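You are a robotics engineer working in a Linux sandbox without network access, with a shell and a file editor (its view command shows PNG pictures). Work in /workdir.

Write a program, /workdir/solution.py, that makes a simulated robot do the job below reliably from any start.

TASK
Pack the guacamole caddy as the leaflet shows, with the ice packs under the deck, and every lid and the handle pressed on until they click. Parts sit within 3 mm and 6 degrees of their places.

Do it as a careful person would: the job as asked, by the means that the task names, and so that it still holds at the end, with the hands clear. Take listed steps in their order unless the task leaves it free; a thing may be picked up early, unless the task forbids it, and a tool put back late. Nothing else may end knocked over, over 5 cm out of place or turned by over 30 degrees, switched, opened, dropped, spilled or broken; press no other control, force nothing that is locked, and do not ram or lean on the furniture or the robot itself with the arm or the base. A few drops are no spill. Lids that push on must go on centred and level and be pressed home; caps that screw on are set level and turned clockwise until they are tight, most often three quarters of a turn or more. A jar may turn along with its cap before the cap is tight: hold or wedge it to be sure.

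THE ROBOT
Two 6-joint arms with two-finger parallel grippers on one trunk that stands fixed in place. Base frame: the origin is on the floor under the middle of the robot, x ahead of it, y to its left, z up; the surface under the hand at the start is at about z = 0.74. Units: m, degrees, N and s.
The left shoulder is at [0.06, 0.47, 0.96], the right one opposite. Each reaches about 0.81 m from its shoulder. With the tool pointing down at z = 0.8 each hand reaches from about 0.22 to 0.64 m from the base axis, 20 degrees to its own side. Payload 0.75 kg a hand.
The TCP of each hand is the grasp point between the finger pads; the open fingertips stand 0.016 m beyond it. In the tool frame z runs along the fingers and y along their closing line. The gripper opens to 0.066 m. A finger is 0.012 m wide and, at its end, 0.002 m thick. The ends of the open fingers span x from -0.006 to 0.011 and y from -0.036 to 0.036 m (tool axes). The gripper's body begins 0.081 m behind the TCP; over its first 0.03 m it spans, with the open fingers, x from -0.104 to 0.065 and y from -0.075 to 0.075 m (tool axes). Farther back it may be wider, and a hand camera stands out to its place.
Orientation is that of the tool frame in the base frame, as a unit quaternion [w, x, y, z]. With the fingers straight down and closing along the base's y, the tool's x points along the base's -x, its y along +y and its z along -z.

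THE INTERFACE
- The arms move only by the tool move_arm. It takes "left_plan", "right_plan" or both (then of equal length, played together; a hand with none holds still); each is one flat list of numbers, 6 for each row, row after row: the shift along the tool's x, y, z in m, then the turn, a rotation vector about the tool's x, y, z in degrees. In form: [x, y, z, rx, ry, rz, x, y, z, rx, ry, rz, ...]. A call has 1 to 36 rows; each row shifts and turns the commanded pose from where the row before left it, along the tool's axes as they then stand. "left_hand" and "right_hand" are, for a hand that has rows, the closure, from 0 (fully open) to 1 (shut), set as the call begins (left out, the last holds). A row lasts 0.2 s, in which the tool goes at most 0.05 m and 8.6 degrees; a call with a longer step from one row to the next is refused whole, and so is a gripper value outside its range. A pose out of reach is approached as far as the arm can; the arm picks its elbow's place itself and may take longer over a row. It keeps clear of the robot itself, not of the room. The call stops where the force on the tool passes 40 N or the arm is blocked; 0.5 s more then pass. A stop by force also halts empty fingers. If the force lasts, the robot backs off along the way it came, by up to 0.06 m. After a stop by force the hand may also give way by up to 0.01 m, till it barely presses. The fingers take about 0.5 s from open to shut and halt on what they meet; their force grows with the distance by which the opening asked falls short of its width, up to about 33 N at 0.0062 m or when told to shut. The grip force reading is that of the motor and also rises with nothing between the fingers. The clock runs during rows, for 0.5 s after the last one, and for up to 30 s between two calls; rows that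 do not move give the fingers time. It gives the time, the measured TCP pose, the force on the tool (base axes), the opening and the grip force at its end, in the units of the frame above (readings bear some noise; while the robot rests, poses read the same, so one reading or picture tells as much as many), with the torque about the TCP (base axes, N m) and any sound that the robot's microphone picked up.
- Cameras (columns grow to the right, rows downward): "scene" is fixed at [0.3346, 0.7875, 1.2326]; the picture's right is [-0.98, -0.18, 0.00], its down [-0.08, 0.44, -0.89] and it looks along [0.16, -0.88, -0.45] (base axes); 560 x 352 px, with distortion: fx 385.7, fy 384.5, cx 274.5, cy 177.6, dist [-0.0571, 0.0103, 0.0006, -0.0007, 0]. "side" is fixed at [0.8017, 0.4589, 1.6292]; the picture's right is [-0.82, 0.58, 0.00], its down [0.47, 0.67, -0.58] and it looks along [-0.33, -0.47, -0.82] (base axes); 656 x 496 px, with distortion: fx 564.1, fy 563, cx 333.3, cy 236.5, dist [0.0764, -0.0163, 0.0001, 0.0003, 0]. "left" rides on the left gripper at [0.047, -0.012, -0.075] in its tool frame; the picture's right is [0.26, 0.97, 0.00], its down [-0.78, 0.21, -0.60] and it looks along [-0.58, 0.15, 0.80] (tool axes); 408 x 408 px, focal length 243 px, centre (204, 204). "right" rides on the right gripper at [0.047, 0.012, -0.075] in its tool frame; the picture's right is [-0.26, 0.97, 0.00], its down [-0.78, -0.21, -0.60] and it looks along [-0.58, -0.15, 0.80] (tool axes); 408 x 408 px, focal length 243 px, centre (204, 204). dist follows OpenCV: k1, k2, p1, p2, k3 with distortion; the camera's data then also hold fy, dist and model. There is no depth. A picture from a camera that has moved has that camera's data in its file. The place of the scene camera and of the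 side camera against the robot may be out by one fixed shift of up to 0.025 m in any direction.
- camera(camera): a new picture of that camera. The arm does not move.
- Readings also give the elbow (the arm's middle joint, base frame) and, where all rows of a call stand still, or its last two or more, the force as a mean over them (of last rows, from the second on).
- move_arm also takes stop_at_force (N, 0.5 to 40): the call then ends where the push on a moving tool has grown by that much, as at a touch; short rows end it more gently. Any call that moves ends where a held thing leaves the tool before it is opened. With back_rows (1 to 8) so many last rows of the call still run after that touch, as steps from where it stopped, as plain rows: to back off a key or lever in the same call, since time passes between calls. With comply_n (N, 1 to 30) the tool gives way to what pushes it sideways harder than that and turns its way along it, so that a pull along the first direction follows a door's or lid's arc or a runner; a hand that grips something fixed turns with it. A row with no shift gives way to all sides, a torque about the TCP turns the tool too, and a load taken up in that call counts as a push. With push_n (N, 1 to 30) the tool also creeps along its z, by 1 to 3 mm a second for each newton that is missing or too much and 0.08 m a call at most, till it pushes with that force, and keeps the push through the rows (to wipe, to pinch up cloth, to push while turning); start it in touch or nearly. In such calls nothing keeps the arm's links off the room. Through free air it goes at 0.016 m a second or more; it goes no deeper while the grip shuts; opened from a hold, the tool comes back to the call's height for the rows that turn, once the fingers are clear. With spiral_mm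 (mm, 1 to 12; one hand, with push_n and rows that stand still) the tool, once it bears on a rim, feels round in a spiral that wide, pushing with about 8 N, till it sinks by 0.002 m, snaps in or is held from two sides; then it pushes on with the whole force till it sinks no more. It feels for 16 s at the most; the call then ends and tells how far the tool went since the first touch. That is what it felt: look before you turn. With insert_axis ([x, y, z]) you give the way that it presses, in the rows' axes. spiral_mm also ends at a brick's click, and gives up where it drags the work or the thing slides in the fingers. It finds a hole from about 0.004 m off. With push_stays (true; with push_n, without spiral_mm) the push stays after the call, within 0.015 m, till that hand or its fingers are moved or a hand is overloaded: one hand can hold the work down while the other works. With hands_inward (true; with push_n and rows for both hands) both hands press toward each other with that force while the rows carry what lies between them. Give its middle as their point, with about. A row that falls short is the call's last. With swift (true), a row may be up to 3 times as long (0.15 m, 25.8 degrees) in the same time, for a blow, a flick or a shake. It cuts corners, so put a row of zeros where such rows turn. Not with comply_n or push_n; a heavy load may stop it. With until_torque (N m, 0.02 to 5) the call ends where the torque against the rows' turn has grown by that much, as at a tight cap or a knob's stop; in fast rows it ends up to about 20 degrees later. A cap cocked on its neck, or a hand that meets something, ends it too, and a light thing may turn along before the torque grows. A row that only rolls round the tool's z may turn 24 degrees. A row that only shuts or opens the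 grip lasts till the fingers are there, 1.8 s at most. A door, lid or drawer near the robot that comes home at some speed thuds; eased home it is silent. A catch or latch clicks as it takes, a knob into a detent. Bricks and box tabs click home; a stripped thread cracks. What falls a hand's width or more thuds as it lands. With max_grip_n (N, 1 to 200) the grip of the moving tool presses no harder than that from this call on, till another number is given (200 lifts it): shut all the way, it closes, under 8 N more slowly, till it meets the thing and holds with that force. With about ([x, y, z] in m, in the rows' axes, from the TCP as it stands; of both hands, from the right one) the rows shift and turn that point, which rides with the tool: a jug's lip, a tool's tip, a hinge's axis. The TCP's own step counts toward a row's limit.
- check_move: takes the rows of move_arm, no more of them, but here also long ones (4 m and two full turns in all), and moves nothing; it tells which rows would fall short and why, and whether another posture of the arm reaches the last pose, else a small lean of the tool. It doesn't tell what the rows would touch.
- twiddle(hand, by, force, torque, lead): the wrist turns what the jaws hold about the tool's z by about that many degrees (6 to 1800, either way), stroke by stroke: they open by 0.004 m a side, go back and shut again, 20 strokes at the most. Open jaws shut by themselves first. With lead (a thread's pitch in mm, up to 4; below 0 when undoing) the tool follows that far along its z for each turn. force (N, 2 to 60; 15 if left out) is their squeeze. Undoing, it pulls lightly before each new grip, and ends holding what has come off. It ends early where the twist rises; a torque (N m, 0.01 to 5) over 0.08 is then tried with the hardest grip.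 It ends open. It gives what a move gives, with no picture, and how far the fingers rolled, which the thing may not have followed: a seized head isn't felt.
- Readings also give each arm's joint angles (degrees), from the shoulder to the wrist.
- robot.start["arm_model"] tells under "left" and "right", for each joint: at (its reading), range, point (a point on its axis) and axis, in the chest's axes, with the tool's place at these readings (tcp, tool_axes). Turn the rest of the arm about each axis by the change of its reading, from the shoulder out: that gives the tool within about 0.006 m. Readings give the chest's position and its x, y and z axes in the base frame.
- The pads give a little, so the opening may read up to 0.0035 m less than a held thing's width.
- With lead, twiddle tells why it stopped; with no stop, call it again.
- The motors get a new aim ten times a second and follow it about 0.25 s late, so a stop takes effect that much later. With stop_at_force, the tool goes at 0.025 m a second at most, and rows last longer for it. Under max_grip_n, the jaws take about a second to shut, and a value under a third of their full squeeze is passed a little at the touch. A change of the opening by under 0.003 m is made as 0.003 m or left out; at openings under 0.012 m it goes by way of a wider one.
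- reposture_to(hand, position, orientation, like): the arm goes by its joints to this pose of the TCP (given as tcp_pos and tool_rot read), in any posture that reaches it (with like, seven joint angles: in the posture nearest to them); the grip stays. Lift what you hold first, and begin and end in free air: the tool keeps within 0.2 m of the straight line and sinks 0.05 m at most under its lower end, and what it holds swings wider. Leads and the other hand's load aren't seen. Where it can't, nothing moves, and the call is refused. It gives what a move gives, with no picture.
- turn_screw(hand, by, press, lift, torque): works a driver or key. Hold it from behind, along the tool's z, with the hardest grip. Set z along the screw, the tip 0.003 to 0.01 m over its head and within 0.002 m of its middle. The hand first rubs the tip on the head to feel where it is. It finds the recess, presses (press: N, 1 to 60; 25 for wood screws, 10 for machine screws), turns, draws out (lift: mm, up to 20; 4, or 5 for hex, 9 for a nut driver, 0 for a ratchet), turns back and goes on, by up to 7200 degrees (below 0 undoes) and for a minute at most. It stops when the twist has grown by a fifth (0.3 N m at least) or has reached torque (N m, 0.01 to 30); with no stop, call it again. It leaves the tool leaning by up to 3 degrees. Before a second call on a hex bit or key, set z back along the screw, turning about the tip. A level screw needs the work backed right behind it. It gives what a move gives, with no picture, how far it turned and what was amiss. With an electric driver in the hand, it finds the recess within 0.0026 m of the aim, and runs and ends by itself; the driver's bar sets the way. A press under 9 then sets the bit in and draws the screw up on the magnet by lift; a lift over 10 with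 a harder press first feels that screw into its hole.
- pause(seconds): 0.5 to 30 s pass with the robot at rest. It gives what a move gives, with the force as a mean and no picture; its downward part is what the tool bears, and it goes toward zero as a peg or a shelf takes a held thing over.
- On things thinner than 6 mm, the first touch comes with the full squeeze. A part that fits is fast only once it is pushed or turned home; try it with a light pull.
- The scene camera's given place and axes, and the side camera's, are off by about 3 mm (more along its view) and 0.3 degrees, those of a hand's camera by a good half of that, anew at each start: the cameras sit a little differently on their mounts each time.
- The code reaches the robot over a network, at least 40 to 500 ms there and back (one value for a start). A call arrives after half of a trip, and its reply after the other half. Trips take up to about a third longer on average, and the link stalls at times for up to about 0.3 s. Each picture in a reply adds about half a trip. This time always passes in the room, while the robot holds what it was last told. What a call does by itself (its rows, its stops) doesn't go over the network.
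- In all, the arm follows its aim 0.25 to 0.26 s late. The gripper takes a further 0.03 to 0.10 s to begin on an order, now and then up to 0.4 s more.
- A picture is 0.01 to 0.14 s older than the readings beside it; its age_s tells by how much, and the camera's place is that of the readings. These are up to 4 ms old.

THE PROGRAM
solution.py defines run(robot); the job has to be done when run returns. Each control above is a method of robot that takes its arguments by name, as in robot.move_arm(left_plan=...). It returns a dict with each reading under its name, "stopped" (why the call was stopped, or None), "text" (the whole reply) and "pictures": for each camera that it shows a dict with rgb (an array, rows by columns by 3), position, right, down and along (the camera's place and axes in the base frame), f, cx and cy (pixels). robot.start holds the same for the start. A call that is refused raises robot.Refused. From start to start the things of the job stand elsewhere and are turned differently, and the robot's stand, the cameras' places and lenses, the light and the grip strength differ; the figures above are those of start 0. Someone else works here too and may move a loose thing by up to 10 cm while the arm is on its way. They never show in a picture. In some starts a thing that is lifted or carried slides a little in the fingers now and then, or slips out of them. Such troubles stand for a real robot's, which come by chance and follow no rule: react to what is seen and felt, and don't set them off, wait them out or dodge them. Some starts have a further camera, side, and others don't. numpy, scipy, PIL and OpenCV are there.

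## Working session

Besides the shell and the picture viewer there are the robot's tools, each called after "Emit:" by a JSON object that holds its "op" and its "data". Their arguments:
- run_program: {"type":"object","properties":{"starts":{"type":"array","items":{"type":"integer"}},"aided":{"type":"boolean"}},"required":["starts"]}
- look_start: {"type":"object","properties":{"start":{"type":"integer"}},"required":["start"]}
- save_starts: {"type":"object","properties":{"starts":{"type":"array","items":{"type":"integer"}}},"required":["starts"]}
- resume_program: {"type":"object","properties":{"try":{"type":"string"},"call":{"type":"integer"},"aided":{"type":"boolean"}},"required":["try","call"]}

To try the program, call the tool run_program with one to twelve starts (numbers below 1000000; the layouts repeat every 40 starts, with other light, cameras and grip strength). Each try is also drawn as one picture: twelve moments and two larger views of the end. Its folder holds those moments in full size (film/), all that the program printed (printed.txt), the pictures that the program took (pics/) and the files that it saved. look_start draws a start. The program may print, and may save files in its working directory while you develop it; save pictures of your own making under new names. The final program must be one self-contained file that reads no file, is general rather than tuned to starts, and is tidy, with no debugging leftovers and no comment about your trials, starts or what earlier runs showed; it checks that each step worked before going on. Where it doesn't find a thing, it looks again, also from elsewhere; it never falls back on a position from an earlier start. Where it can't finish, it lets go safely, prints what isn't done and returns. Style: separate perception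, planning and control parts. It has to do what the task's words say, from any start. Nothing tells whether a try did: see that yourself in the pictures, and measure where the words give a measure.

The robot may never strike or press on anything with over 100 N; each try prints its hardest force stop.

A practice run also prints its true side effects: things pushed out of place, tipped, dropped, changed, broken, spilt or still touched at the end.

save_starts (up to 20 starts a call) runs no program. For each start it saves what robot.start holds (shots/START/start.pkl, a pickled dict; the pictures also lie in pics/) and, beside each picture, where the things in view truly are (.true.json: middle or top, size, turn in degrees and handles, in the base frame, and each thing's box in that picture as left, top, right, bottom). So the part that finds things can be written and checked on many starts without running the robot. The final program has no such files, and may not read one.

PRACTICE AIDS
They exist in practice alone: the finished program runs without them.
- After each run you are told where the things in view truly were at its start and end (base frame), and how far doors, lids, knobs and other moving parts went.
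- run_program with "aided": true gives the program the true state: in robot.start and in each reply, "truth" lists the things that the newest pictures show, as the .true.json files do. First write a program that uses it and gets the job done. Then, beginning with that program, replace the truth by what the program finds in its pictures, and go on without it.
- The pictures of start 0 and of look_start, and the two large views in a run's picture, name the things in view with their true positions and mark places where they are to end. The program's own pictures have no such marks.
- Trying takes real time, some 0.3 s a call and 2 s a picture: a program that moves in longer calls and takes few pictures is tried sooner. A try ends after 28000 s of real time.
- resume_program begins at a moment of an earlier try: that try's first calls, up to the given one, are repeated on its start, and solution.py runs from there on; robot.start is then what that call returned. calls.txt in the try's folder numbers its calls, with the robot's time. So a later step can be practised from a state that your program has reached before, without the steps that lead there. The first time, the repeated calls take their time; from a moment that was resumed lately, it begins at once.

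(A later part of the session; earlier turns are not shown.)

Emit:
{"op": "run_program", "data": {"starts": [0,2,3,5,7,9,11,14,18,21,28,33], "aided": true}}

```text
start 0: the program ran to its end; ended at 32 s after 20 calls; force stops 0; side effects: none; picture: runs/010_start0/film.png
truly, at the start (base frame, m): blue ice pack middle [0.489, 0.295, 0.761], turned -26.0 degrees; blue ice pack middle [0.465, 0.118, 0.761], turned -20.0 degrees; white cup deck middle [0.65, 0.195, 0.765], turned -90.0 degrees; guacamole tub middle [0.459, -0.057, 0.777], turned 67.0 degrees; red tomato cup middle [0.63, -0.305, 0.777], turned -90.0 degrees; purple onion cup middle [0.712, -0.305, 0.777], turned -90.0 degrees; green cilantro cup middle [0.648, -0.418, 0.777], turned 2.0 degrees; yellow corn cup middle [0.712, -0.39, 0.777], turned -90.0 degrees; orange chili shaker middle [0.59, -0.455, 0.8], turned -90.0 degrees; green tub cover middle [0.472, -0.178, 0.764], turned 0.0 degrees; white cup lid middle [0.546, -0.305, 0.764], turned -90.0 degrees; white cup lid middle [0.546, -0.392, 0.764], turned -90.0 degrees; white cup lid middle [0.416, -0.299, 0.761], turned 38.0 degrees; white cup lid middle [0.414, -0.433, 0.761], turned -99.0 degrees; carrying handle middle [0.59, -0.508, 0.825], turned 0.0 degrees; teal caddy base middle [0.62, -0.1, 0.78], turned -90.0 degrees
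truly, at the end (base frame, m): blue ice pack middle [0.489, 0.295, 0.761], turned -26.0 degrees; blue ice pack middle [0.465, 0.118, 0.761], turned -20.0 degrees; white cup deck middle [0.65, 0.195, 0.765], turned -90.0 degrees; guacamole tub middle [0.459, -0.057, 0.777], turned 67.0 degrees; red tomato cup middle [0.63, -0.305, 0.777], turned -90.0 degrees; purple onion cup middle [0.712, -0.305, 0.777], turned -90.0 degrees; green cilantro cup middle [0.648, -0.418, 0.777], turned 2.0 degrees; yellow corn cup middle [0.712, -0.39, 0.777], turned -90.0 degrees; orange chili shaker middle [0.59, -0.455, 0.8], turned -90.0 degrees; green tub cover middle [0.472, -0.178, 0.764], turned 0.0 degrees; white cup lid middle [0.546, -0.305, 0.764], turned -90.0 degrees; white cup lid middle [0.546, -0.392, 0.764], turned -90.0 degrees; white cup lid middle [0.416, -0.299, 0.761], turned 38.0 degrees; white cup lid middle [0.414, -0.433, 0.761], turned -99.0 degrees; carrying handle middle [0.59, -0.508, 0.825], turned 0.0 degrees; long walnut board middle [0.59, -0.1, 0.758], turned -90.0 degrees
left [-62.63  20.4   65.91   7.29  89.51 -62.2 ] 28.5 [0.55 0.49 2.3 ] [-0.31 -0.39 -0.25]
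left [-51.32  35.72  49.58  12.09  84.57 -51.5 ] 15.4 [0.86 0.98 1.31] [-0.34  0.24  0.06]
left [-27.23  19.93  75.44   4.29  76.11 -28.1 ] 41.2 [-0.66  0.21 -3.16] [-0.22  0.49  0.14]
left [-33.2  -20.11 114.8    4.4   78.31 -34.  ] 39.7 [-0.68  1.29  0.18] [-0.26 -0.25  0.15]
right [ 13.21 -26.68 120.33  -1.39  78.6   13.4 ] 39.4 [-0.49  1.19 -2.05] [0.44 0.14 0.02]
right [ 7.   10.17 88.89 -1.1  71.01  7.3 ] 47.0 [-0.47  0.2   0.87] [ 0.18  0.02 -0.02]
right [36.9  23.52 69.47 -6.1  76.47 27.7 ] 35.2 [ 0.72 -0.06  0.42] [-0.52 -0.22  0.03]
right [54.92  1.65 92.51 -6.99 81.18 55.8 ] 36.8 [ 0.29  0.04 -1.14] [-0.12 -0.36 -0.1 ]
right [ 22.31  11.12 111.79  -2.    52.19  23.6 ] 37.2 [-1.43  1.07  1.04] [ 0.42 -0.14 -0.11]
right [43.43 30.34 79.58 -2.99 60.67 14.7 ] 31.7 [ 2.35 -0.79 -0.14] [-0.41  0.01 -0.05]

start 2: the program ran to its end; ended at 29 s after 20 calls; force stops 0; side effects: none; picture: runs/010_start2/film.png
truly, at the start (base frame, m): blue ice pack middle [0.445, 0.336, 0.76], turned -104.0 degrees; blue ice pack middle [0.417, 0.12, 0.76], turned -103.0 degrees; white cup deck middle [0.65, 0.195, 0.765], turned -90.0 degrees; guacamole tub middle [0.478, -0.054, 0.777], turned 12.0 degrees; red tomato cup middle [0.63, -0.305, 0.777], turned -90.0 degrees; purple onion cup middle [0.712, -0.305, 0.777], turned -90.0 degrees; green cilantro cup middle [0.647, -0.373, 0.777], turned 92.0 degrees; yellow corn cup middle [0.712, -0.39, 0.777], turned -90.0 degrees; orange chili shaker middle [0.59, -0.455, 0.8], turned -90.0 degrees; green tub cover middle [0.413, -0.207, 0.762], turned 119.0 degrees; white cup lid middle [0.546, -0.305, 0.764], turned -90.0 degrees; white cup lid middle [0.546, -0.392, 0.764], turned -90.0 degrees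; white cup lid middle [0.459, -0.305, 0.764], turned -90.0 degrees; white cup lid middle [0.454, -0.414, 0.764], turned 127.0 degrees; carrying handle middle [0.59, -0.508, 0.825], turned 0.0 degrees; long walnut board middle [0.59, -0.1, 0.758], turned -90.0 degrees
truly, at the end (base frame, m): blue ice pack middle [0.445, 0.336, 0.76], turned -104.0 degrees; blue ice pack middle [0.417, 0.12, 0.76], turned -103.0 degrees; white cup deck middle [0.65, 0.195, 0.765], turned -90.0 degrees; guacamole tub middle [0.478, -0.054, 0.777], turned 12.0 degrees; red tomato cup middle [0.63, -0.305, 0.777], turned -90.0 degrees; purple onion cup middle [0.712, -0.305, 0.777], turned -90.0 degrees; green cilantro cup middle [0.647, -0.373, 0.777], turned 92.0 degrees; yellow corn cup middle [0.712, -0.39, 0.777], turned -90.0 degrees; orange chili shaker middle [0.59, -0.455, 0.8], turned -90.0 degrees; green tub cover middle [0.413, -0.207, 0.762], turned 119.0 degrees; white cup lid middle [0.546, -0.305, 0.764], turned -90.0 degrees; white cup lid middle [0.546, -0.392, 0.764], turned -90.0 degrees; white cup lid middle [0.459, -0.305, 0.764], turned -90.0 degrees; white cup lid middle [0.454, -0.414, 0.764], turned 127.0 degrees; carrying handle middle [0.59, -0.508, 0.825], turned 0.0 degrees; long walnut board middle [0.59, -0.1, 0.758], turned -90.0 degrees
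left [-62.61  20.57  66.37   7.1   89.19 -62.6 ] 28.8 [ 0.1   0.34 -1.74] [-0.18 -0.08  0.11]
left [-51.57  35.59  49.09  12.31  84.8  -51.4 ] 14.9 [-0.03 -0.61  5.29] [-0.5  -0.17 -0.23]
left [-27.51  19.78  75.67   4.4   75.79 -28.2 ] 41.4 [-1.42 -1.67 -3.22] [-0.25  0.24 -0.09]
left [-33.09 -19.6  114.2    4.4   78.8  -34.  ] 39.2 [0.8  1.09 0.7 ] [-0.03  0.09  0.3 ]
right [ 12.61 -26.72 120.06  -1.5   79.09  12.8 ] 38.9 [-0.53 -1.72 -0.75] [0.21 0.29 0.01]
right [ 7.49 10.07 89.01 -1.2  70.92  7.5 ] 47.1 [-1.13  3.72  0.87] [ 0.12 -0.06  0.3 ]
right [37.23 23.72 69.26 -6.18 76.64 28.2 ] 35.0 [-0.48  2.44 -0.27] [-0.58 -0.13 -0.15]
right [54.82  1.95 92.43 -7.09 81.09 55.5 ] 36.9 [ 1.7   0.46 -2.73] [-0.32 -0.37  0.12]
right [ 22.11  11.42 111.4   -2.    52.2   23.6 ] 37.2 [0.99 0.68 0.73] [ 0.45 -0.23 -0.32]
right [43.61 29.99 80.47 -3.   60.19 15.  ] 32.0 [-0.62 -1.23 -1.71] [-0.4   0.08 -0.14]

start 3: the program ran to its end; ended at 28 s after 20 calls; force stops 0; side effects: none; picture: runs/010_start3/film.png
truly, at the start (base frame, m): blue ice pack middle [0.519, 0.405, 0.757], turned 12.0 degrees; blue ice pack middle [0.5, 0.17, 0.761], turned 0.0 degrees; white cup deck middle [0.65, 0.245, 0.765], turned -90.0 degrees; guacamole tub middle [0.472, 0.028, 0.777], turned 0.0 degrees; red tomato cup middle [0.63, -0.255, 0.777], turned -90.0 degrees; purple onion cup middle [0.712, -0.255, 0.777], turned -90.0 degrees; green cilantro cup middle [0.63, -0.34, 0.777], turned -90.0 degrees; yellow corn cup middle [0.701, -0.345, 0.777], turned -25.0 degrees; orange chili shaker middle [0.59, -0.405, 0.8], turned -90.0 degrees; green tub cover middle [0.441, -0.12, 0.764], turned -123.0 degrees; white cup lid middle [0.546, -0.255, 0.764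], turned -90.0 degrees; white cup lid middle [0.546, -0.342, 0.764], turned -90.0 degrees; white cup lid middle [0.459, -0.255, 0.764], turned -90.0 degrees; white cup lid middle [0.46, -0.377, 0.764], turned -163.0 degrees; carrying handle middle [0.59, -0.458, 0.825], turned 0.0 degrees; long walnut board middle [0.59, -0.05, 0.758], turned -90.0 degrees
truly, at the end (base frame, m): blue ice pack middle [0.519, 0.405, 0.757], turned 12.0 degrees; blue ice pack middle [0.5, 0.17, 0.761], turned 0.0 degrees; white cup deck middle [0.65, 0.245, 0.765], turned -90.0 degrees; guacamole tub middle [0.472, 0.028, 0.777], turned 0.0 degrees; red tomato cup middle [0.63, -0.255, 0.777], turned -90.0 degrees; purple onion cup middle [0.712, -0.255, 0.777], turned -90.0 degrees; green cilantro cup middle [0.63, -0.34, 0.777], turned -90.0 degrees; yellow corn cup middle [0.701, -0.345, 0.777], turned -25.0 degrees; orange chili shaker middle [0.59, -0.405, 0.8], turned -90.0 degrees; green tub cover middle [0.441, -0.12, 0.764], turned -123.0 degrees; white cup lid middle [0.546, -0.255, 0.764], turned -90.0 degrees; white cup lid middle [0.546, -0.342, 0.764], turned -90.0 degrees; white cup lid middle [0.459, -0.255, 0.764], turned -90.0 degrees; white cup lid middle [0.46, -0.377, 0.764], turned -163.0 degrees; carrying handle middle [0.59, -0.458, 0.825], turned 0.0 degrees; long walnut board middle [0.59, -0.05, 0.758], turned -90.0 degrees
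left [-62.72  20.43  66.38   7.29  89.27 -62.5 ] 28.7 [-0.42  0.59 -0.48] [-0.12 -0.28 -0.07]
left [-51.4   35.62  49.29  12.3   84.88 -51.6 ] 15.1 [0.57 1.13 3.91] [-0.31  0.03  0.16]
left [-27.08  19.69  75.6    4.01  75.8  -27.7 ] 41.4 [-0.4   0.37 -2.01] [-0.57  0.28 -0.11]
left [-33.39 -19.68 114.68   4.31  78.27 -34.2 ] 39.7 [-0.38 -0.47 -1.29] [-0.21  0.03  0.16]
right [ 12.51 -26.6  120.1   -1.19  78.9   12.8 ] 39.1 [-0.1  -1.03 -1.3 ] [ 0.52  0.32 -0.1 ]
right [ 7.34 10.28 88.78 -1.08 71.3   7.5 ] 46.7 [-1.29  2.84  0.47] [0.19 0.3  0.12]
right [37.07 23.2  70.08 -6.01 75.78 27.9 ] 35.9 [-0.46  1.4   0.19] [-0.16 -0.48  0.06]
right [55.28  1.62 92.27 -7.21 81.57 56.1 ] 36.4 [-1.28  0.76  0.31] [-0.3  -0.48 -0.07]
right [ 21.86  11.28 111.82  -1.92  52.22  23.1 ] 37.2 [-0.95 -1.72 -0.25] [ 0.35  0.08 -0.11]
right [43.67 30.02 79.88 -3.11 60.48 15.  ] 32.0 [0.63 0.27 1.14] [-0.3  -0.19 -0.05]

start 5: the program ran to its end; ended at 32 s after 20 calls; force stops 0; side effects: none; picture: runs/010_start5/film.png
truly, at the start (base frame, m): blue ice pack middle [0.41, 0.351, 0.758], turned 30.0 degrees; blue ice pack middle [0.496, 0.213, 0.761], turned -138.0 degrees; white cup deck middle [0.65, 0.245, 0.765], turned -90.0 degrees; guacamole tub middle [0.459, -0.027, 0.777], turned 71.0 degrees; red tomato cup middle [0.63, -0.255, 0.777], turned -90.0 degrees; purple onion cup middle [0.712, -0.255, 0.777], turned -90.0 degrees; green cilantro cup middle [0.63, -0.34, 0.777], turned -90.0 degrees; yellow corn cup middle [0.712, -0.34, 0.777], turned -90.0 degrees; orange chili shaker middle [0.59, -0.405, 0.8], turned -90.0 degrees; green tub cover middle [0.443, -0.13, 0.764], turned -103.0 degrees; white cup lid middle [0.531, -0.262,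 0.764], turned 20.0 degrees; white cup lid middle [0.546, -0.342, 0.764], turned -90.0 degrees; white cup lid middle [0.418, -0.27, 0.762], turned 172.0 degrees; white cup lid middle [0.459, -0.342, 0.764], turned -90.0 degrees; carrying handle middle [0.59, -0.458, 0.825], turned 0.0 degrees; long walnut board middle [0.59, -0.05, 0.758], turned -90.0 degrees
truly, at the end (base frame, m): blue ice pack middle [0.41, 0.351, 0.758], turned 30.0 degrees; blue ice pack middle [0.496, 0.213, 0.761], turned -138.0 degrees; white cup deck middle [0.65, 0.245, 0.765], turned -90.0 degrees; guacamole tub middle [0.459, -0.027, 0.777], turned 71.0 degrees; red tomato cup middle [0.63, -0.255, 0.777], turned -90.0 degrees; purple onion cup middle [0.712, -0.255, 0.777], turned -90.0 degrees; green cilantro cup middle [0.63, -0.34, 0.777], turned -90.0 degrees; yellow corn cup middle [0.712, -0.34, 0.777], turned -90.0 degrees; orange chili shaker middle [0.59, -0.405, 0.8], turned -90.0 degrees; green tub cover middle [0.443, -0.13, 0.764], turned -103.0 degrees; white cup lid middle [0.531, -0.262, 0.764], turned 20.0 degrees; white cup lid middle [0.546, -0.342, 0.764], turned -90.0 degrees; white cup lid middle [0.418, -0.27, 0.762], turned 172.0 degrees; white cup lid middle [0.459, -0.342, 0.764], turned -90.0 degrees; carrying handle middle [0.59, -0.458, 0.825], turned 0.0 degrees; long walnut board middle [0.59, -0.05, 0.758], turned -90.0 degrees
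left [-62.6   20.5   65.91   7.2   89.41 -62.4 ] 28.6 [ 0.61 -0.02  1.1 ] [-0.38 -0.32 -0.04]
left [-51.51  36.03  49.12  12.29  84.91 -51.5 ] 14.9 [ 0.12 -0.2   0.53] [-0.08  0.2  -0.05]
left [-27.22  19.91  75.5    4.19  75.9  -27.9 ] 41.3 [-0.5  -0.27 -3.68] [-0.35  0.39 -0.06]
left [-33.06 -19.8  114.6    4.23  78.4  -33.5 ] 39.6 [-0.04  0.84 -0.7 ] [-0.22  0.02 -0.18]
right [ 12.68 -26.48 120.16  -1.11  78.65  13.  ] 39.3 [ 0.36  0.11 -2.19] [ 0.64  0.28 -0.13]
right [ 7.23 10.47 88.79 -0.89 71.21  7.3 ] 46.8 [-0.97  2.66 -1.13] [0.34 0.44 0.18]
right [37.12 23.32 69.69 -6.09 76.18 27.9 ] 35.5 [-0.54  1.64  1.02] [-0.3  -0.43  0.08]
right [55.01  1.79 92.27 -7.   81.28 55.6 ] 36.7 [ 0.08  1.14 -0.92] [-0.14 -0.37  0.18]
right [ 22.12  11.22 111.52  -1.69  52.6   23.2 ] 37.6 [-1.28  0.68  1.33] [ 0.52  0.17 -0.09]
right [43.51 30.13 79.69 -3.   60.88 14.9 ] 31.9 [ 0.96 -0.95  0.94] [-0.46  0.09 -0.18]

start 7: the program ran to its end; ended at 29 s after 20 calls; force stops 0; side effects: none; picture: runs/010_start7/film.png
truly, at the start (base frame, m): blue ice pack middle [0.494, 0.282, 0.761], turned -66.0 degrees; blue ice pack middle [0.5, 0.12, 0.761], turned 0.0 degrees; white cup deck middle [0.65, 0.195, 0.765], turned -90.0 degrees; guacamole tub middle [0.429, -0.021, 0.777], turned -75.0 degrees; red tomato cup middle [0.63, -0.305, 0.777], turned -90.0 degrees; purple onion cup middle [0.712, -0.305, 0.777], turned -90.0 degrees; green cilantro cup middle [0.63, -0.39, 0.777], turned -90.0 degrees; yellow corn cup middle [0.712, -0.39, 0.777], turned -90.0 degrees; orange chili shaker middle [0.59, -0.455, 0.8], turned -90.0 degrees; green tub cover middle [0.438, -0.142, 0.764], turned 41.0 degrees; white cup lid middle [0.546, -0.305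, 0.764], turned -90.0 degrees; white cup lid middle [0.546, -0.392, 0.764], turned -90.0 degrees; white cup lid middle [0.459, -0.305, 0.764], turned -90.0 degrees; white cup lid middle [0.42, -0.423, 0.763], turned -58.0 degrees; carrying handle middle [0.59, -0.508, 0.825], turned 0.0 degrees; teal caddy base middle [0.62, -0.1, 0.78], turned -90.0 degrees
truly, at the end (base frame, m): blue ice pack middle [0.494, 0.282, 0.761], turned -66.0 degrees; blue ice pack middle [0.5, 0.12, 0.761], turned 0.0 degrees; white cup deck middle [0.65, 0.195, 0.765], turned -90.0 degrees; guacamole tub middle [0.429, -0.021, 0.777], turned -75.0 degrees; red tomato cup middle [0.63, -0.305, 0.777], turned -90.0 degrees; purple onion cup middle [0.712, -0.305, 0.777], turned -90.0 degrees; green cilantro cup middle [0.63, -0.39, 0.777], turned -90.0 degrees; yellow corn cup middle [0.712, -0.39, 0.777], turned -90.0 degrees; orange chili shaker middle [0.59, -0.455, 0.8], turned -90.0 degrees; green tub cover middle [0.438, -0.142, 0.764], turned 41.0 degrees; white cup lid middle [0.546, -0.305, 0.764], turned -90.0 degrees; white cup lid middle [0.546, -0.392, 0.764], turned -90.0 degrees; white cup lid middle [0.459, -0.305, 0.764], turned -90.0 degrees; white cup lid middle [0.42, -0.423, 0.763], turned -58.0 degrees; carrying handle middle [0.59, -0.508, 0.825], turned 0.0 degrees; long walnut board middle [0.59, -0.1, 0.758], turned -90.0 degrees
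left [-62.74  20.58  66.32   7.38  89.13 -62.5 ] 28.9 [ 0.38 -0.15 -1.21] [-0.12 -0.38 -0.1 ]
left [-51.43  36.09  48.59  12.19  85.29 -51.6 ] 14.4 [ 0.91 -0.07  3.19] [-0.25  0.23  0.2 ]
left [-27.32  19.63  75.93   4.19  75.51 -28.3 ] 41.7 [-1.07 -0.79 -3.06] [-0.53  0.18  0.21]
left [-33.3  -19.78 114.53   4.4   78.61 -33.7 ] 39.4 [-0.38  0.59  0.04] [-0.02  0.06 -0.22]
right [ 13.22 -26.85 120.62  -1.58  78.48  13.7 ] 39.5 [-1.17  0.43 -2.71] [ 0.3   0.09 -0.24]
right [ 6.95 10.18 88.81 -0.98 71.01  7.  ] 47.0 [-0.05  0.24  1.48] [ 0.25 -0.04  0.21]
right [36.88 23.12 69.91 -5.91 76.4  27.7 ] 35.7 [-0.82 -0.69  1.62] [-0.34 -0.13  0.  ]
right [55.08  2.06 92.3  -7.11 81.42 55.8 ] 36.6 [ 0.2   0.96 -2.54] [-0.54 -0.21  0.04]
right [ 22.12  11.37 111.42  -2.19  52.48  23.6 ] 37.5 [ 0.26 -0.25  1.22] [ 0.19 -0.05 -0.21]
right [43.4  30.33 79.73 -2.9  60.51 14.7 ] 31.7 [ 2.23 -0.97 -0.57] [-0.34  0.06 -0.11]

start 9: the program ran to its end; ended at 34 s after 20 calls; force stops 0; side effects: none; picture: runs/010_start9/film.png
truly, at the start (base frame, m): blue ice pack middle [0.46, 0.301, 0.761], turned 142.0 degrees; blue ice pack middle [0.437, 0.122, 0.761], turned -118.0 degrees; white cup deck middle [0.65, 0.195, 0.765], turned -90.0 degrees; guacamole tub middle [0.429, -0.008, 0.777], turned -149.0 degrees; red tomato cup middle [0.63, -0.305, 0.777], turned -90.0 degrees; purple onion cup middle [0.712, -0.305, 0.777], turned -90.0 degrees; green cilantro cup middle [0.63, -0.39, 0.777], turned -90.0 degrees; yellow corn cup middle [0.712, -0.39, 0.777], turned -90.0 degrees; orange chili shaker middle [0.59, -0.455, 0.8], turned -90.0 degrees; green tub cover middle [0.439, -0.16, 0.764], turned 63.0 degrees; white cup lid middle [0.546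, -0.305, 0.764], turned -90.0 degrees; white cup lid middle [0.546, -0.392, 0.764], turned -90.0 degrees; white cup lid middle [0.443, -0.277, 0.764], turned -82.0 degrees; white cup lid middle [0.445, -0.407, 0.764], turned 135.0 degrees; carrying handle middle [0.59, -0.508, 0.825], turned 0.0 degrees; long walnut board middle [0.59, -0.1, 0.758], turned -90.0 degrees
truly, at the end (base frame, m): blue ice pack middle [0.46, 0.301, 0.761], turned 142.0 degrees; blue ice pack middle [0.437, 0.122, 0.761], turned -118.0 degrees; white cup deck middle [0.65, 0.195, 0.765], turned -90.0 degrees; guacamole tub middle [0.429, -0.008, 0.777], turned -149.0 degrees; red tomato cup middle [0.63, -0.305, 0.777], turned -90.0 degrees; purple onion cup middle [0.712, -0.305, 0.777], turned -90.0 degrees; green cilantro cup middle [0.63, -0.39, 0.777], turned -90.0 degrees; yellow corn cup middle [0.712, -0.39, 0.777], turned -90.0 degrees; orange chili shaker middle [0.59, -0.455, 0.8], turned -90.0 degrees; green tub cover middle [0.439, -0.16, 0.764], turned 63.0 degrees; white cup lid middle [0.546, -0.305, 0.764], turned -90.0 degrees; white cup lid middle [0.546, -0.392, 0.764], turned -90.0 degrees; white cup lid middle [0.443, -0.277, 0.764], turned -82.0 degrees; white cup lid middle [0.445, -0.407, 0.764], turned 135.0 degrees; carrying handle middle [0.59, -0.508, 0.825], turned 0.0 degrees; long walnut board middle [0.59, -0.1, 0.758], turned -90.0 degrees
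left [-62.61  20.46  66.17   7.2   89.3  -62.5 ] 28.7 [0.4  0.61 0.15] [-0.3  -0.27  0.04]
left [-51.53  35.86  49.06  12.29  85.18 -51.5 ] 14.8 [-0.51  0.56  2.55] [-0.07  0.22 -0.01]
left [-27.09  19.58  75.66   4.11  75.87 -28.  ] 41.4 [-0.77  1.02 -1.63] [-0.53  0.25  0.17]
left [-33.13 -19.46 114.4    4.38  78.38 -33.8 ] 39.6 [ 1.27  0.49 -1.05] [-0.07  0.03  0.03]
right [ 12.79 -26.68 120.5   -1.11  78.88  13.1 ] 39.1 [-2.05  0.22 -3.36] [ 0.57  0.65 -0.13]
right [ 7.13 10.33 88.71 -1.09 71.29  7.2 ] 46.7 [-0.82  1.45  0.43] [0.14 0.28 0.21]
right [36.88 23.09 69.77 -6.01 76.18 27.9 ] 35.5 [ 0.15 -0.01  2.58] [-0.15 -0.49 -0.17]
right [55.08  2.05 92.13 -7.11 80.99 55.9 ] 37.0 [ 1.16  2.9  -1.73] [-0.03 -0.55 -0.  ]
right [ 22.01  11.09 112.01  -2.    52.31  23.  ] 37.3 [-2.38 -1.3   0.08] [0.25 0.13 0.18]
right [43.52 30.19 79.81 -2.79 60.51 14.7 ] 31.8 [ 0.94  0.11 -0.02] [-0.21  0.07 -0.02]

start 11: the program ran to its end; ended at 34 s after 20 calls; force stops 0; side effects: none; picture: runs/010_start11/film.png
truly, at the start (base frame, m): blue ice pack middle [0.506, 0.301, 0.758], turned 57.0 degrees; blue ice pack middle [0.494, 0.062, 0.761], turned -60.0 degrees; white cup deck middle [0.7, 0.145, 0.765], turned -90.0 degrees; guacamole tub middle [0.511, -0.09, 0.777], turned 3.0 degrees; red tomato cup middle [0.68, -0.355, 0.777], turned -90.0 degrees; purple onion cup middle [0.772, -0.347, 0.777], turned 116.0 degrees; green cilantro cup middle [0.68, -0.44, 0.777], turned -90.0 degrees; yellow corn cup middle [0.748, -0.424, 0.777], turned -99.0 degrees; orange chili shaker middle [0.64, -0.505, 0.8], turned -90.0 degrees; green tub cover middle [0.478, -0.244, 0.764], turned -97.0 degrees; white cup lid middle [0.596, -0.355,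 0.764], turned -90.0 degrees; white cup lid middle [0.596, -0.442, 0.764], turned -90.0 degrees; white cup lid middle [0.509, -0.355, 0.764], turned -90.0 degrees; white cup lid middle [0.522, -0.474, 0.764], turned 86.0 degrees; carrying handle middle [0.64, -0.558, 0.825], turned 0.0 degrees
truly, at the end (base frame, m): blue ice pack middle [0.506, 0.301, 0.758], turned 57.0 degrees; blue ice pack middle [0.494, 0.062, 0.761], turned -60.0 degrees; white cup deck middle [0.7, 0.145, 0.765], turned -90.0 degrees; guacamole tub middle [0.511, -0.09, 0.777], turned 3.0 degrees; red tomato cup middle [0.68, -0.355, 0.777], turned -90.0 degrees; purple onion cup middle [0.772, -0.347, 0.777], turned 116.0 degrees; green cilantro cup middle [0.68, -0.44, 0.777], turned -90.0 degrees; yellow corn cup middle [0.748, -0.424, 0.777], turned -99.0 degrees; orange chili shaker middle [0.64, -0.505, 0.8], turned -90.0 degrees; green tub cover middle [0.478, -0.244, 0.764], turned -97.0 degrees; white cup lid middle [0.596, -0.355, 0.764], turned -90.0 degrees; white cup lid middle [0.596, -0.442, 0.764], turned -90.0 degrees; white cup lid middle [0.509, -0.355, 0.764], turned -90.0 degrees; white cup lid middle [0.522, -0.474, 0.764], turned 86.0 degrees; carrying handle middle [0.64, -0.558, 0.825], turned 0.0 degrees; long walnut board middle [0.64, -0.15, 0.758], turned -90.0 degrees
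left [-62.71  20.7   65.87   7.2   89.48 -62.6 ] 28.5 [-0.02 -0.34 -0.11] [-0.2  -0.2   0.06]
left [-51.45  35.69  49.44  12.39  84.74 -51.5 ] 15.2 [0.53 1.15 2.47] [-0.17  0.01 -0.01]
left [-27.22  19.56  75.61   4.09  75.88 -28.1 ] 41.4 [-1.06 -0.04 -1.04] [-0.59  0.19  0.14]
left [-33.28 -19.6  114.39   4.42  78.49 -33.9 ] 39.5 [ 0.56  0.36 -0.21] [-0.07 -0.02 -0.01]
right [ 12.59 -26.58 120.04  -1.11  78.72  12.9 ] 39.3 [ 0.53  0.03 -1.05] [ 0.66  0.12 -0.12]
right [ 7.29 10.43 88.91 -1.   71.29  7.3 ] 46.7 [-1.73  2.91 -1.47] [0.2  0.58 0.25]
right [36.88 23.2  69.77 -6.01 76.38 27.9 ] 35.5 [-0.27 -0.32  1.4 ] [-0.34 -0.25 -0.19]
right [55.06  1.68 92.34 -7.02 81.24 55.9 ] 36.8 [-0.19  1.32 -0.51] [-0.04 -0.44 -0.06]
right [ 22.15  11.26 111.68  -2.32  52.3   23.4 ] 37.3 [-0.71 -0.43  0.44] [ 0.09 -0.11  0.1 ]
right [43.42 30.1  80.09 -2.79 60.19 14.7 ] 31.9 [ 1.3  -0.63 -0.69] [-0.13 -0.   -0.11]

start 14: the program ran to its end; ended at 30 s after 20 calls; force stops 0; side effects: none; picture: runs/010_start14/film.png
truly, at the start (base frame, m): blue ice pack middle [0.392, 0.175, 0.757], turned -135.0 degrees; blue ice pack middle [0.5, 0.12, 0.761], turned 0.0 degrees; white cup deck middle [0.65, 0.195, 0.765], turned -90.0 degrees; guacamole tub middle [0.472, -0.022, 0.777], turned 0.0 degrees; red tomato cup middle [0.63, -0.305, 0.777], turned -90.0 degrees; purple onion cup middle [0.727, -0.302, 0.777], turned 62.0 degrees; green cilantro cup middle [0.63, -0.39, 0.777], turned -90.0 degrees; yellow corn cup middle [0.712, -0.39, 0.777], turned -90.0 degrees; orange chili shaker middle [0.59, -0.455, 0.8], turned -90.0 degrees; green tub cover middle [0.434, -0.147, 0.764], turned 102.0 degrees; white cup lid middle [0.546, -0.305,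 0.764], turned -90.0 degrees; white cup lid middle [0.515, -0.43, 0.764], turned -47.0 degrees; white cup lid middle [0.459, -0.305, 0.764], turned -90.0 degrees; white cup lid middle [0.418, -0.4, 0.762], turned -2.0 degrees; carrying handle middle [0.59, -0.508, 0.825], turned 0.0 degrees; long walnut board middle [0.59, -0.1, 0.758], turned -90.0 degrees
truly, at the end (base frame, m): blue ice pack middle [0.392, 0.175, 0.757], turned -135.0 degrees; blue ice pack middle [0.5, 0.12, 0.761], turned 0.0 degrees; white cup deck middle [0.65, 0.195, 0.765], turned -90.0 degrees; guacamole tub middle [0.472, -0.022, 0.777], turned 0.0 degrees; red tomato cup middle [0.63, -0.305, 0.777], turned -90.0 degrees; purple onion cup middle [0.727, -0.302, 0.777], turned 62.0 degrees; green cilantro cup middle [0.63, -0.39, 0.777], turned -90.0 degrees; yellow corn cup middle [0.712, -0.39, 0.777], turned -90.0 degrees; orange chili shaker middle [0.59, -0.455, 0.8], turned -90.0 degrees; green tub cover middle [0.434, -0.147, 0.764], turned 102.0 degrees; white cup lid middle [0.546, -0.305, 0.764], turned -90.0 degrees; white cup lid middle [0.515, -0.43, 0.764], turned -47.0 degrees; white cup lid middle [0.459, -0.305, 0.764], turned -90.0 degrees; white cup lid middle [0.418, -0.4, 0.762], turned -2.0 degrees; carrying handle middle [0.59, -0.508, 0.825], turned 0.0 degrees; long walnut board middle [0.59, -0.1, 0.758], turned -90.0 degrees
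left [-62.65  20.5   66.59   7.28  89.39 -62.6 ] 28.6 [-0.26  1.85 -2.5 ] [ 0.22 -0.08  0.11]
left [-51.64  35.35  49.64  12.38  84.72 -51.7 ] 15.4 [-1.24  0.3   4.45] [-0.36 -0.09 -0.02]
left [-27.09  19.69  75.71   3.8   75.51 -27.7 ] 41.5 [-0.07 -0.52 -2.71] [-0.85  0.2  -0.13]
left [-33.08 -19.93 114.45   4.42  78.79 -33.7 ] 39.2 [-0.25  1.98  0.74] [-0.02  0.01  0.01]
right [ 12.86 -26.58 120.23  -1.23  78.8   13.2 ] 39.2 [-0.52  0.4  -2.15] [ 0.52  0.38 -0.15]
right [ 7.1  10.21 89.1  -1.2  70.79  7.1 ] 47.2 [-0.63  0.8  -0.59] [0.04 0.03 0.3 ]
right [36.8  23.58 69.49 -5.8  76.5  27.8 ] 35.3 [ 0.5   0.1  -0.42] [-0.32  0.05 -0.19]
right [55.05  1.49 92.89 -7.23 81.2  55.9 ] 36.8 [-0.76 -1.06 -2.21] [-0.43 -0.41 -0.05]
right [ 22.29  11.29 111.61  -1.9   52.11  23.3 ] 37.1 [-0.38  1.82  0.68] [ 0.5  -0.2   0.12]
right [43.47 30.19 79.72 -2.91 60.82 14.7 ] 31.8 [ 1.13 -0.93  0.27] [-0.46  0.16 -0.05]

start 18: the program ran to its end; ended at 30 s after 20 calls; force stops 0; side effects: none; picture: runs/010_start18/film.png
truly, at the start (base frame, m): blue ice pack middle [0.496, 0.271, 0.749], turned -82.0 degrees; blue ice pack middle [0.421, 0.04, 0.76], turned -106.0 degrees; white cup deck middle [0.65, 0.095, 0.765], turned -90.0 degrees; guacamole tub middle [0.472, -0.122, 0.777], turned 0.0 degrees; red tomato cup middle [0.63, -0.405, 0.777], turned -90.0 degrees; purple onion cup middle [0.712, -0.405, 0.777], turned -90.0 degrees; green cilantro cup middle [0.63, -0.49, 0.777], turned -90.0 degrees; yellow corn cup middle [0.712, -0.49, 0.777], turned -90.0 degrees; orange chili shaker middle [0.59, -0.555, 0.8], turned -90.0 degrees; green tub cover middle [0.422, -0.286, 0.764], turned -146.0 degrees; white cup lid middle [0.546,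 -0.405, 0.764], turned -90.0 degrees; white cup lid middle [0.546, -0.492, 0.764], turned -90.0 degrees; white cup lid middle [0.459, -0.405, 0.764], turned -90.0 degrees; white cup lid middle [0.476, -0.48, 0.764], turned -88.0 degrees; carrying handle middle [0.59, -0.608, 0.825], turned 0.0 degrees; long walnut board middle [0.59, -0.2, 0.758], turned -90.0 degrees
truly, at the end (base frame, m): blue ice pack middle [0.496, 0.271, 0.749], turned -82.0 degrees; blue ice pack middle [0.421, 0.04, 0.76], turned -106.0 degrees; white cup deck middle [0.65, 0.095, 0.765], turned -90.0 degrees; guacamole tub middle [0.472, -0.122, 0.777], turned 0.0 degrees; red tomato cup middle [0.63, -0.405, 0.777], turned -90.0 degrees; purple onion cup middle [0.712, -0.405, 0.777], turned -90.0 degrees; green cilantro cup middle [0.63, -0.49, 0.777], turned -90.0 degrees; yellow corn cup middle [0.712, -0.49, 0.777], turned -90.0 degrees; orange chili shaker middle [0.59, -0.555, 0.8], turned -90.0 degrees; green tub cover middle [0.422, -0.286, 0.764], turned -146.0 degrees; white cup lid middle [0.546, -0.405, 0.764], turned -90.0 degrees; white cup lid middle [0.546, -0.492, 0.764], turned -90.0 degrees; white cup lid middle [0.459, -0.405, 0.764], turned -90.0 degrees; white cup lid middle [0.476, -0.48, 0.764], turned -88.0 degrees; carrying handle middle [0.59, -0.608, 0.825], turned 0.0 degrees; long walnut board middle [0.59, -0.2, 0.758], turned -90.0 degrees
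left [-62.8   20.35  66.58   7.3   88.91 -62.4 ] 29.1 [-0.59 -0.12 -1.06] [-0.32 -0.4  -0.3 ]
left [-51.32  35.59  49.18  12.2   84.98 -51.6 ] 14.9 [0.99 1.54 4.39] [-0.41  0.09  0.25]
left [-27.07  19.92  75.45   4.01  75.85 -27.7 ] 41.2 [ 0.26  0.23 -3.39] [-0.51  0.39 -0.1 ]
left [-33.11 -19.83 114.48   4.19  78.5  -33.6 ] 39.5 [0.03 0.61 0.15] [-0.28  0.   -0.12]
right [ 13.3  -26.42 120.11  -2.    78.82  13.7 ] 39.2 [ 0.37 -0.2  -2.32] [-0.17  0.26 -0.15]
right [ 7.13 10.35 88.67 -1.29 71.4   7.6 ] 46.6 [-0.69  0.66  0.24] [ 0.    0.34 -0.16]
right [36.75 23.51 69.57 -5.78 76.32 27.4 ] 35.3 [ 1.   -0.1  -0.39] [-0.29 -0.08  0.17]
right [54.78  1.76 92.61 -6.81 81.03 55.4 ] 37.0 [ 0.72  0.28 -2.74] [-0.11 -0.18  0.17]
right [ 21.97  11.15 111.6   -2.11  52.22  23.4 ] 37.2 [ 0.56 -0.83  1.4 ] [ 0.36 -0.3  -0.19]
right [43.61 30.09 80.01 -3.1  60.82 14.8 ] 31.9 [-0.26 -1.37 -0.62] [-0.69  0.18  0.06]

start 21: the program ran to its end; ended at 31 s after 20 calls; force stops 0; side effects: none; picture: runs/010_start21/film.png
truly, at the start (base frame, m): blue ice pack middle [0.466, 0.319, 0.761], turned -132.0 degrees; blue ice pack middle [0.456, 0.115, 0.761], turned 33.0 degrees; white cup deck middle [0.65, 0.195, 0.765], turned -90.0 degrees; guacamole tub middle [0.472, -0.022, 0.777], turned 0.0 degrees; red tomato cup middle [0.63, -0.305, 0.777], turned -90.0 degrees; purple onion cup middle [0.712, -0.305, 0.777], turned -90.0 degrees; green cilantro cup middle [0.63, -0.39, 0.777], turned -90.0 degrees; yellow corn cup middle [0.712, -0.39, 0.777], turned -90.0 degrees; orange chili shaker middle [0.59, -0.455, 0.8], turned -90.0 degrees; green tub cover middle [0.443, -0.16, 0.764], turned 90.0 degrees; white cup lid middle [0.546, -0.305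, 0.764], turned -90.0 degrees; white cup lid middle [0.546, -0.392, 0.764], turned -90.0 degrees; white cup lid middle [0.443, -0.282, 0.764], turned -49.0 degrees; white cup lid middle [0.44, -0.381, 0.764], turned 101.0 degrees; carrying handle middle [0.59, -0.508, 0.825], turned 0.0 degrees; teal caddy base middle [0.62, -0.1, 0.78], turned -90.0 degrees
truly, at the end (base frame, m): blue ice pack middle [0.466, 0.319, 0.761], turned -132.0 degrees; blue ice pack middle [0.456, 0.115, 0.761], turned 33.0 degrees; white cup deck middle [0.65, 0.195, 0.765], turned -90.0 degrees; guacamole tub middle [0.472, -0.022, 0.777], turned 0.0 degrees; red tomato cup middle [0.63, -0.305, 0.777], turned -90.0 degrees; purple onion cup middle [0.712, -0.305, 0.777], turned -90.0 degrees; green cilantro cup middle [0.63, -0.39, 0.777], turned -90.0 degrees; yellow corn cup middle [0.712, -0.39, 0.777], turned -90.0 degrees; orange chili shaker middle [0.59, -0.455, 0.8], turned -90.0 degrees; green tub cover middle [0.443, -0.16, 0.764], turned 90.0 degrees; white cup lid middle [0.546, -0.305, 0.764], turned -90.0 degrees; white cup lid middle [0.546, -0.392, 0.764], turned -90.0 degrees; white cup lid middle [0.443, -0.282, 0.764], turned -49.0 degrees; white cup lid middle [0.44, -0.381, 0.764], turned 101.0 degrees; carrying handle middle [0.59, -0.508, 0.825], turned 0.0 degrees; long walnut board middle [0.59, -0.1, 0.758], turned -90.0 degrees
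left [-62.7   20.51  65.9    7.4   89.69 -62.5 ] 28.3 [0.08 0.83 1.31] [-0.05 -0.36  0.01]
left [-51.44  36.23  48.97  12.59  84.65 -51.8 ] 14.7 [ 2.23 -0.16  0.02] [-0.13 -0.15  0.28]
left [-27.37  19.68  75.57   4.21  76.19 -28.2 ] 41.3 [-2.34 -0.61 -2.02] [-0.32  0.5   0.1 ]
left [-33.3  -19.82 114.67   4.1   78.1  -33.9 ] 39.9 [-0.3  -0.8  -0.65] [-0.52 -0.12 -0.04]
right [ 13.28 -26.79 120.1   -1.81  78.9   13.8 ] 39.1 [-0.72  0.14 -0.48] [ 0.09  0.01 -0.28]
right [ 6.96 10.33 88.7  -0.92 71.29  7.2 ] 46.7 [-0.75  0.55  0.53] [0.31 0.28 0.  ]
right [36.86 23.4  70.17 -6.02 75.88 27.5 ] 35.9 [ 0.02 -0.4  -2.21] [-0.48 -0.19  0.24]
right [54.99  1.7  92.4  -7.11 81.3  55.6 ] 36.7 [ 0.09  0.31 -0.9 ] [-0.26 -0.42  0.16]
right [ 22.11  11.32 111.5   -1.89  52.49  23.6 ] 37.5 [-0.72  0.37  0.94] [ 0.41  0.07 -0.38]
right [43.43 30.22 79.89 -2.79 60.49 14.5 ] 31.8 [ 1.09 -0.85 -0.68] [-0.3   0.13  0.08]

start 28: the program ran to its end; ended at 31 s after 20 calls; force stops 0; side effects: none; picture: runs/010_start28/film.png
truly, at the start (base frame, m): blue ice pack middle [0.47, 0.304, 0.761], turned 129.0 degrees; blue ice pack middle [0.5, 0.12, 0.761], turned 0.0 degrees; white cup deck middle [0.65, 0.195, 0.765], turned -90.0 degrees; guacamole tub middle [0.359, 0.119, 0.767], turned 8.0 degrees; red tomato cup middle [0.63, -0.305, 0.777], turned -90.0 degrees; purple onion cup middle [0.712, -0.305, 0.777], turned -90.0 degrees; green cilantro cup middle [0.63, -0.39, 0.777], turned -90.0 degrees; yellow corn cup middle [0.696, -0.42, 0.777], turned 171.0 degrees; orange chili shaker middle [0.59, -0.455, 0.8], turned -90.0 degrees; green tub cover middle [0.416, -0.059, 0.762], turned -14.0 degrees; white cup lid middle [0.534, -0.301, 0.764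], turned 178.0 degrees; white cup lid middle [0.546, -0.392, 0.764], turned -90.0 degrees; white cup lid middle [0.459, -0.305, 0.764], turned -90.0 degrees; white cup lid middle [0.436, -0.209, 0.764], turned -127.0 degrees; carrying handle middle [0.59, -0.508, 0.825], turned 0.0 degrees; long walnut board middle [0.59, -0.1, 0.758], turned -90.0 degrees
truly, at the end (base frame, m): blue ice pack middle [0.47, 0.304, 0.761], turned 129.0 degrees; blue ice pack middle [0.5, 0.12, 0.761], turned 0.0 degrees; white cup deck middle [0.65, 0.195, 0.765], turned -90.0 degrees; guacamole tub middle [0.359, 0.119, 0.767], turned 8.0 degrees; red tomato cup middle [0.63, -0.305, 0.777], turned -90.0 degrees; purple onion cup middle [0.712, -0.305, 0.777], turned -90.0 degrees; green cilantro cup middle [0.63, -0.39, 0.777], turned -90.0 degrees; yellow corn cup middle [0.696, -0.42, 0.777], turned 171.0 degrees; orange chili shaker middle [0.59, -0.455, 0.8], turned -90.0 degrees; green tub cover middle [0.416, -0.059, 0.762], turned -14.0 degrees; white cup lid middle [0.534, -0.301, 0.764], turned 178.0 degrees; white cup lid middle [0.546, -0.392, 0.764], turned -90.0 degrees; white cup lid middle [0.459, -0.305, 0.764], turned -90.0 degrees; white cup lid middle [0.436, -0.209, 0.764], turned -127.0 degrees; carrying handle middle [0.59, -0.508, 0.825], turned 0.0 degrees; long walnut board middle [0.59, -0.1, 0.758], turned -90.0 degrees
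left [-62.67  20.51  65.94   7.31  89.53 -62.4 ] 28.5 [0.2  0.32 1.13] [-0.19 -0.34 -0.08]
left [-51.51  35.98  48.97  12.4   84.48 -51.5 ] 14.8 [ 1.48 -1.46  2.48] [-0.49 -0.27 -0.13]
left [-27.12  19.44  75.71   3.89  76.48 -27.9 ] 41.5 [-3.43  1.04 -0.96] [-0.47  0.81  0.1 ]
left [-33.33 -19.63 114.74   4.38  78.08 -34.  ] 39.9 [ 0.2  -0.23 -1.88] [-0.16 -0.07  0.01]
right [ 13.   -26.71 120.25  -1.3   78.97  13.3 ] 39.0 [-1.57  0.39 -1.74] [ 0.45  0.42 -0.1 ]
right [ 7.13 10.39 88.85 -1.09 71.07  7.2 ] 46.9 [-0.69  1.25 -0.62] [0.14 0.25 0.21]
right [36.83 23.54 69.31 -5.99 76.39 27.7 ] 35.1 [1.29 0.25 1.15] [-0.3  -0.33 -0.04]
right [55.15  1.61 92.57 -7.03 81.27 56.2 ] 36.7 [-1.41  0.48 -1.3 ] [-0.17 -0.33 -0.27]
right [ 21.95  11.22 111.7   -2.02  52.29  23.2 ] 37.3 [-0.65 -1.24  0.73] [ 0.32 -0.05 -0.07]
right [43.51 30.3  79.86 -2.7  60.37 14.5 ] 31.7 [ 0.65  0.13 -1.19] [-0.19  0.14  0.14]

start 33: the program ran to its end; ended at 35 s after 20 calls; force stops 0; side effects: none; picture: runs/010_start33/film.png
truly, at the start (base frame, m): blue ice pack middle [0.406, 0.275, 0.757], turned -171.0 degrees; blue ice pack middle [0.47, 0.153, 0.761], turned -83.0 degrees; white cup deck middle [0.65, 0.245, 0.765], turned -90.0 degrees; guacamole tub middle [0.443, 0.031, 0.777], turned 93.0 degrees; red tomato cup middle [0.63, -0.255, 0.777], turned -90.0 degrees; purple onion cup middle [0.726, -0.262, 0.777], turned 154.0 degrees; green cilantro cup middle [0.63, -0.34, 0.777], turned -90.0 degrees; yellow corn cup middle [0.712, -0.34, 0.777], turned -90.0 degrees; orange chili shaker middle [0.59, -0.405, 0.8], turned -90.0 degrees; green tub cover middle [0.472, -0.128, 0.764], turned 0.0 degrees; white cup lid middle [0.546, -0.255,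 0.764], turned -90.0 degrees; white cup lid middle [0.546, -0.342, 0.764], turned -90.0 degrees; white cup lid middle [0.413, -0.262, 0.76], turned 17.0 degrees; white cup lid middle [0.418, -0.379, 0.762], turned 36.0 degrees; carrying handle middle [0.59, -0.458, 0.825], turned 0.0 degrees; long walnut board middle [0.59, -0.05, 0.758], turned -90.0 degrees
truly, at the end (base frame, m): blue ice pack middle [0.406, 0.275, 0.757], turned -171.0 degrees; blue ice pack middle [0.47, 0.153, 0.761], turned -83.0 degrees; white cup deck middle [0.65, 0.245, 0.765], turned -90.0 degrees; guacamole tub middle [0.443, 0.031, 0.777], turned 93.0 degrees; red tomato cup middle [0.63, -0.255, 0.777], turned -90.0 degrees; purple onion cup middle [0.726, -0.262, 0.777], turned 154.0 degrees; green cilantro cup middle [0.63, -0.34, 0.777], turned -90.0 degrees; yellow corn cup middle [0.712, -0.34, 0.777], turned -90.0 degrees; orange chili shaker middle [0.59, -0.405, 0.8], turned -90.0 degrees; green tub cover middle [0.472, -0.128, 0.764], turned 0.0 degrees; white cup lid middle [0.546, -0.255, 0.764], turned -90.0 degrees; white cup lid middle [0.546, -0.342, 0.764], turned -90.0 degrees; white cup lid middle [0.413, -0.262, 0.76], turned 17.0 degrees; white cup lid middle [0.418, -0.379, 0.762], turned 36.0 degrees; carrying handle middle [0.59, -0.458, 0.825], turned 0.0 degrees; long walnut board middle [0.59, -0.05, 0.758], turned -90.0 degrees
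left [-62.7  21.   65.7   7.3  89.8 -62.5] 28.2 [ 0.2 -0.2 -1.6] [ 0.25 -0.09  0.02]
left [-51.55  35.4   49.41  12.51  84.41 -51.5 ] 15.2 [ 0.58 -0.25  5.71] [-0.58 -0.49 -0.18]
left [-27.08  19.95  75.54   4.01  76.3  -27.6 ] 41.3 [-1.61  1.07 -4.14] [-0.24  0.89 -0.17]
left [-33.48 -19.92 114.94   4.41  77.88 -34.4 ] 40.1 [-0.47 -0.5  -1.45] [-0.35 -0.32  0.23]
right [ 12.6  -26.82 120.51  -0.9   78.42  12.7 ] 39.6 [-0.73  0.33 -2.43] [0.85 0.11 0.08]
right [ 7.27 10.41 88.91 -1.21 71.    7.6 ] 47.0 [-0.71  2.04 -0.99] [ 0.09  0.24 -0.02]
right [37.13 23.73 68.98 -5.99 76.47 28.1 ] 34.7 [0.73 3.21 1.52] [-0.17 -0.38 -0.14]
right [55.01  1.71 92.58 -6.99 81.28 55.8 ] 36.7 [-0.71  0.15 -1.9 ] [-0.31 -0.23 -0.01]
right [ 22.    11.07 111.41  -1.7   52.72  23.1 ] 37.7 [-0.54  0.22  3.04] [ 0.56  0.03 -0.1 ]
right [43.35 30.   80.27 -2.92 60.18 14.7 ] 32.0 [ 1.31 -2.01 -0.59] [-0.26 -0.04 -0.13]
```

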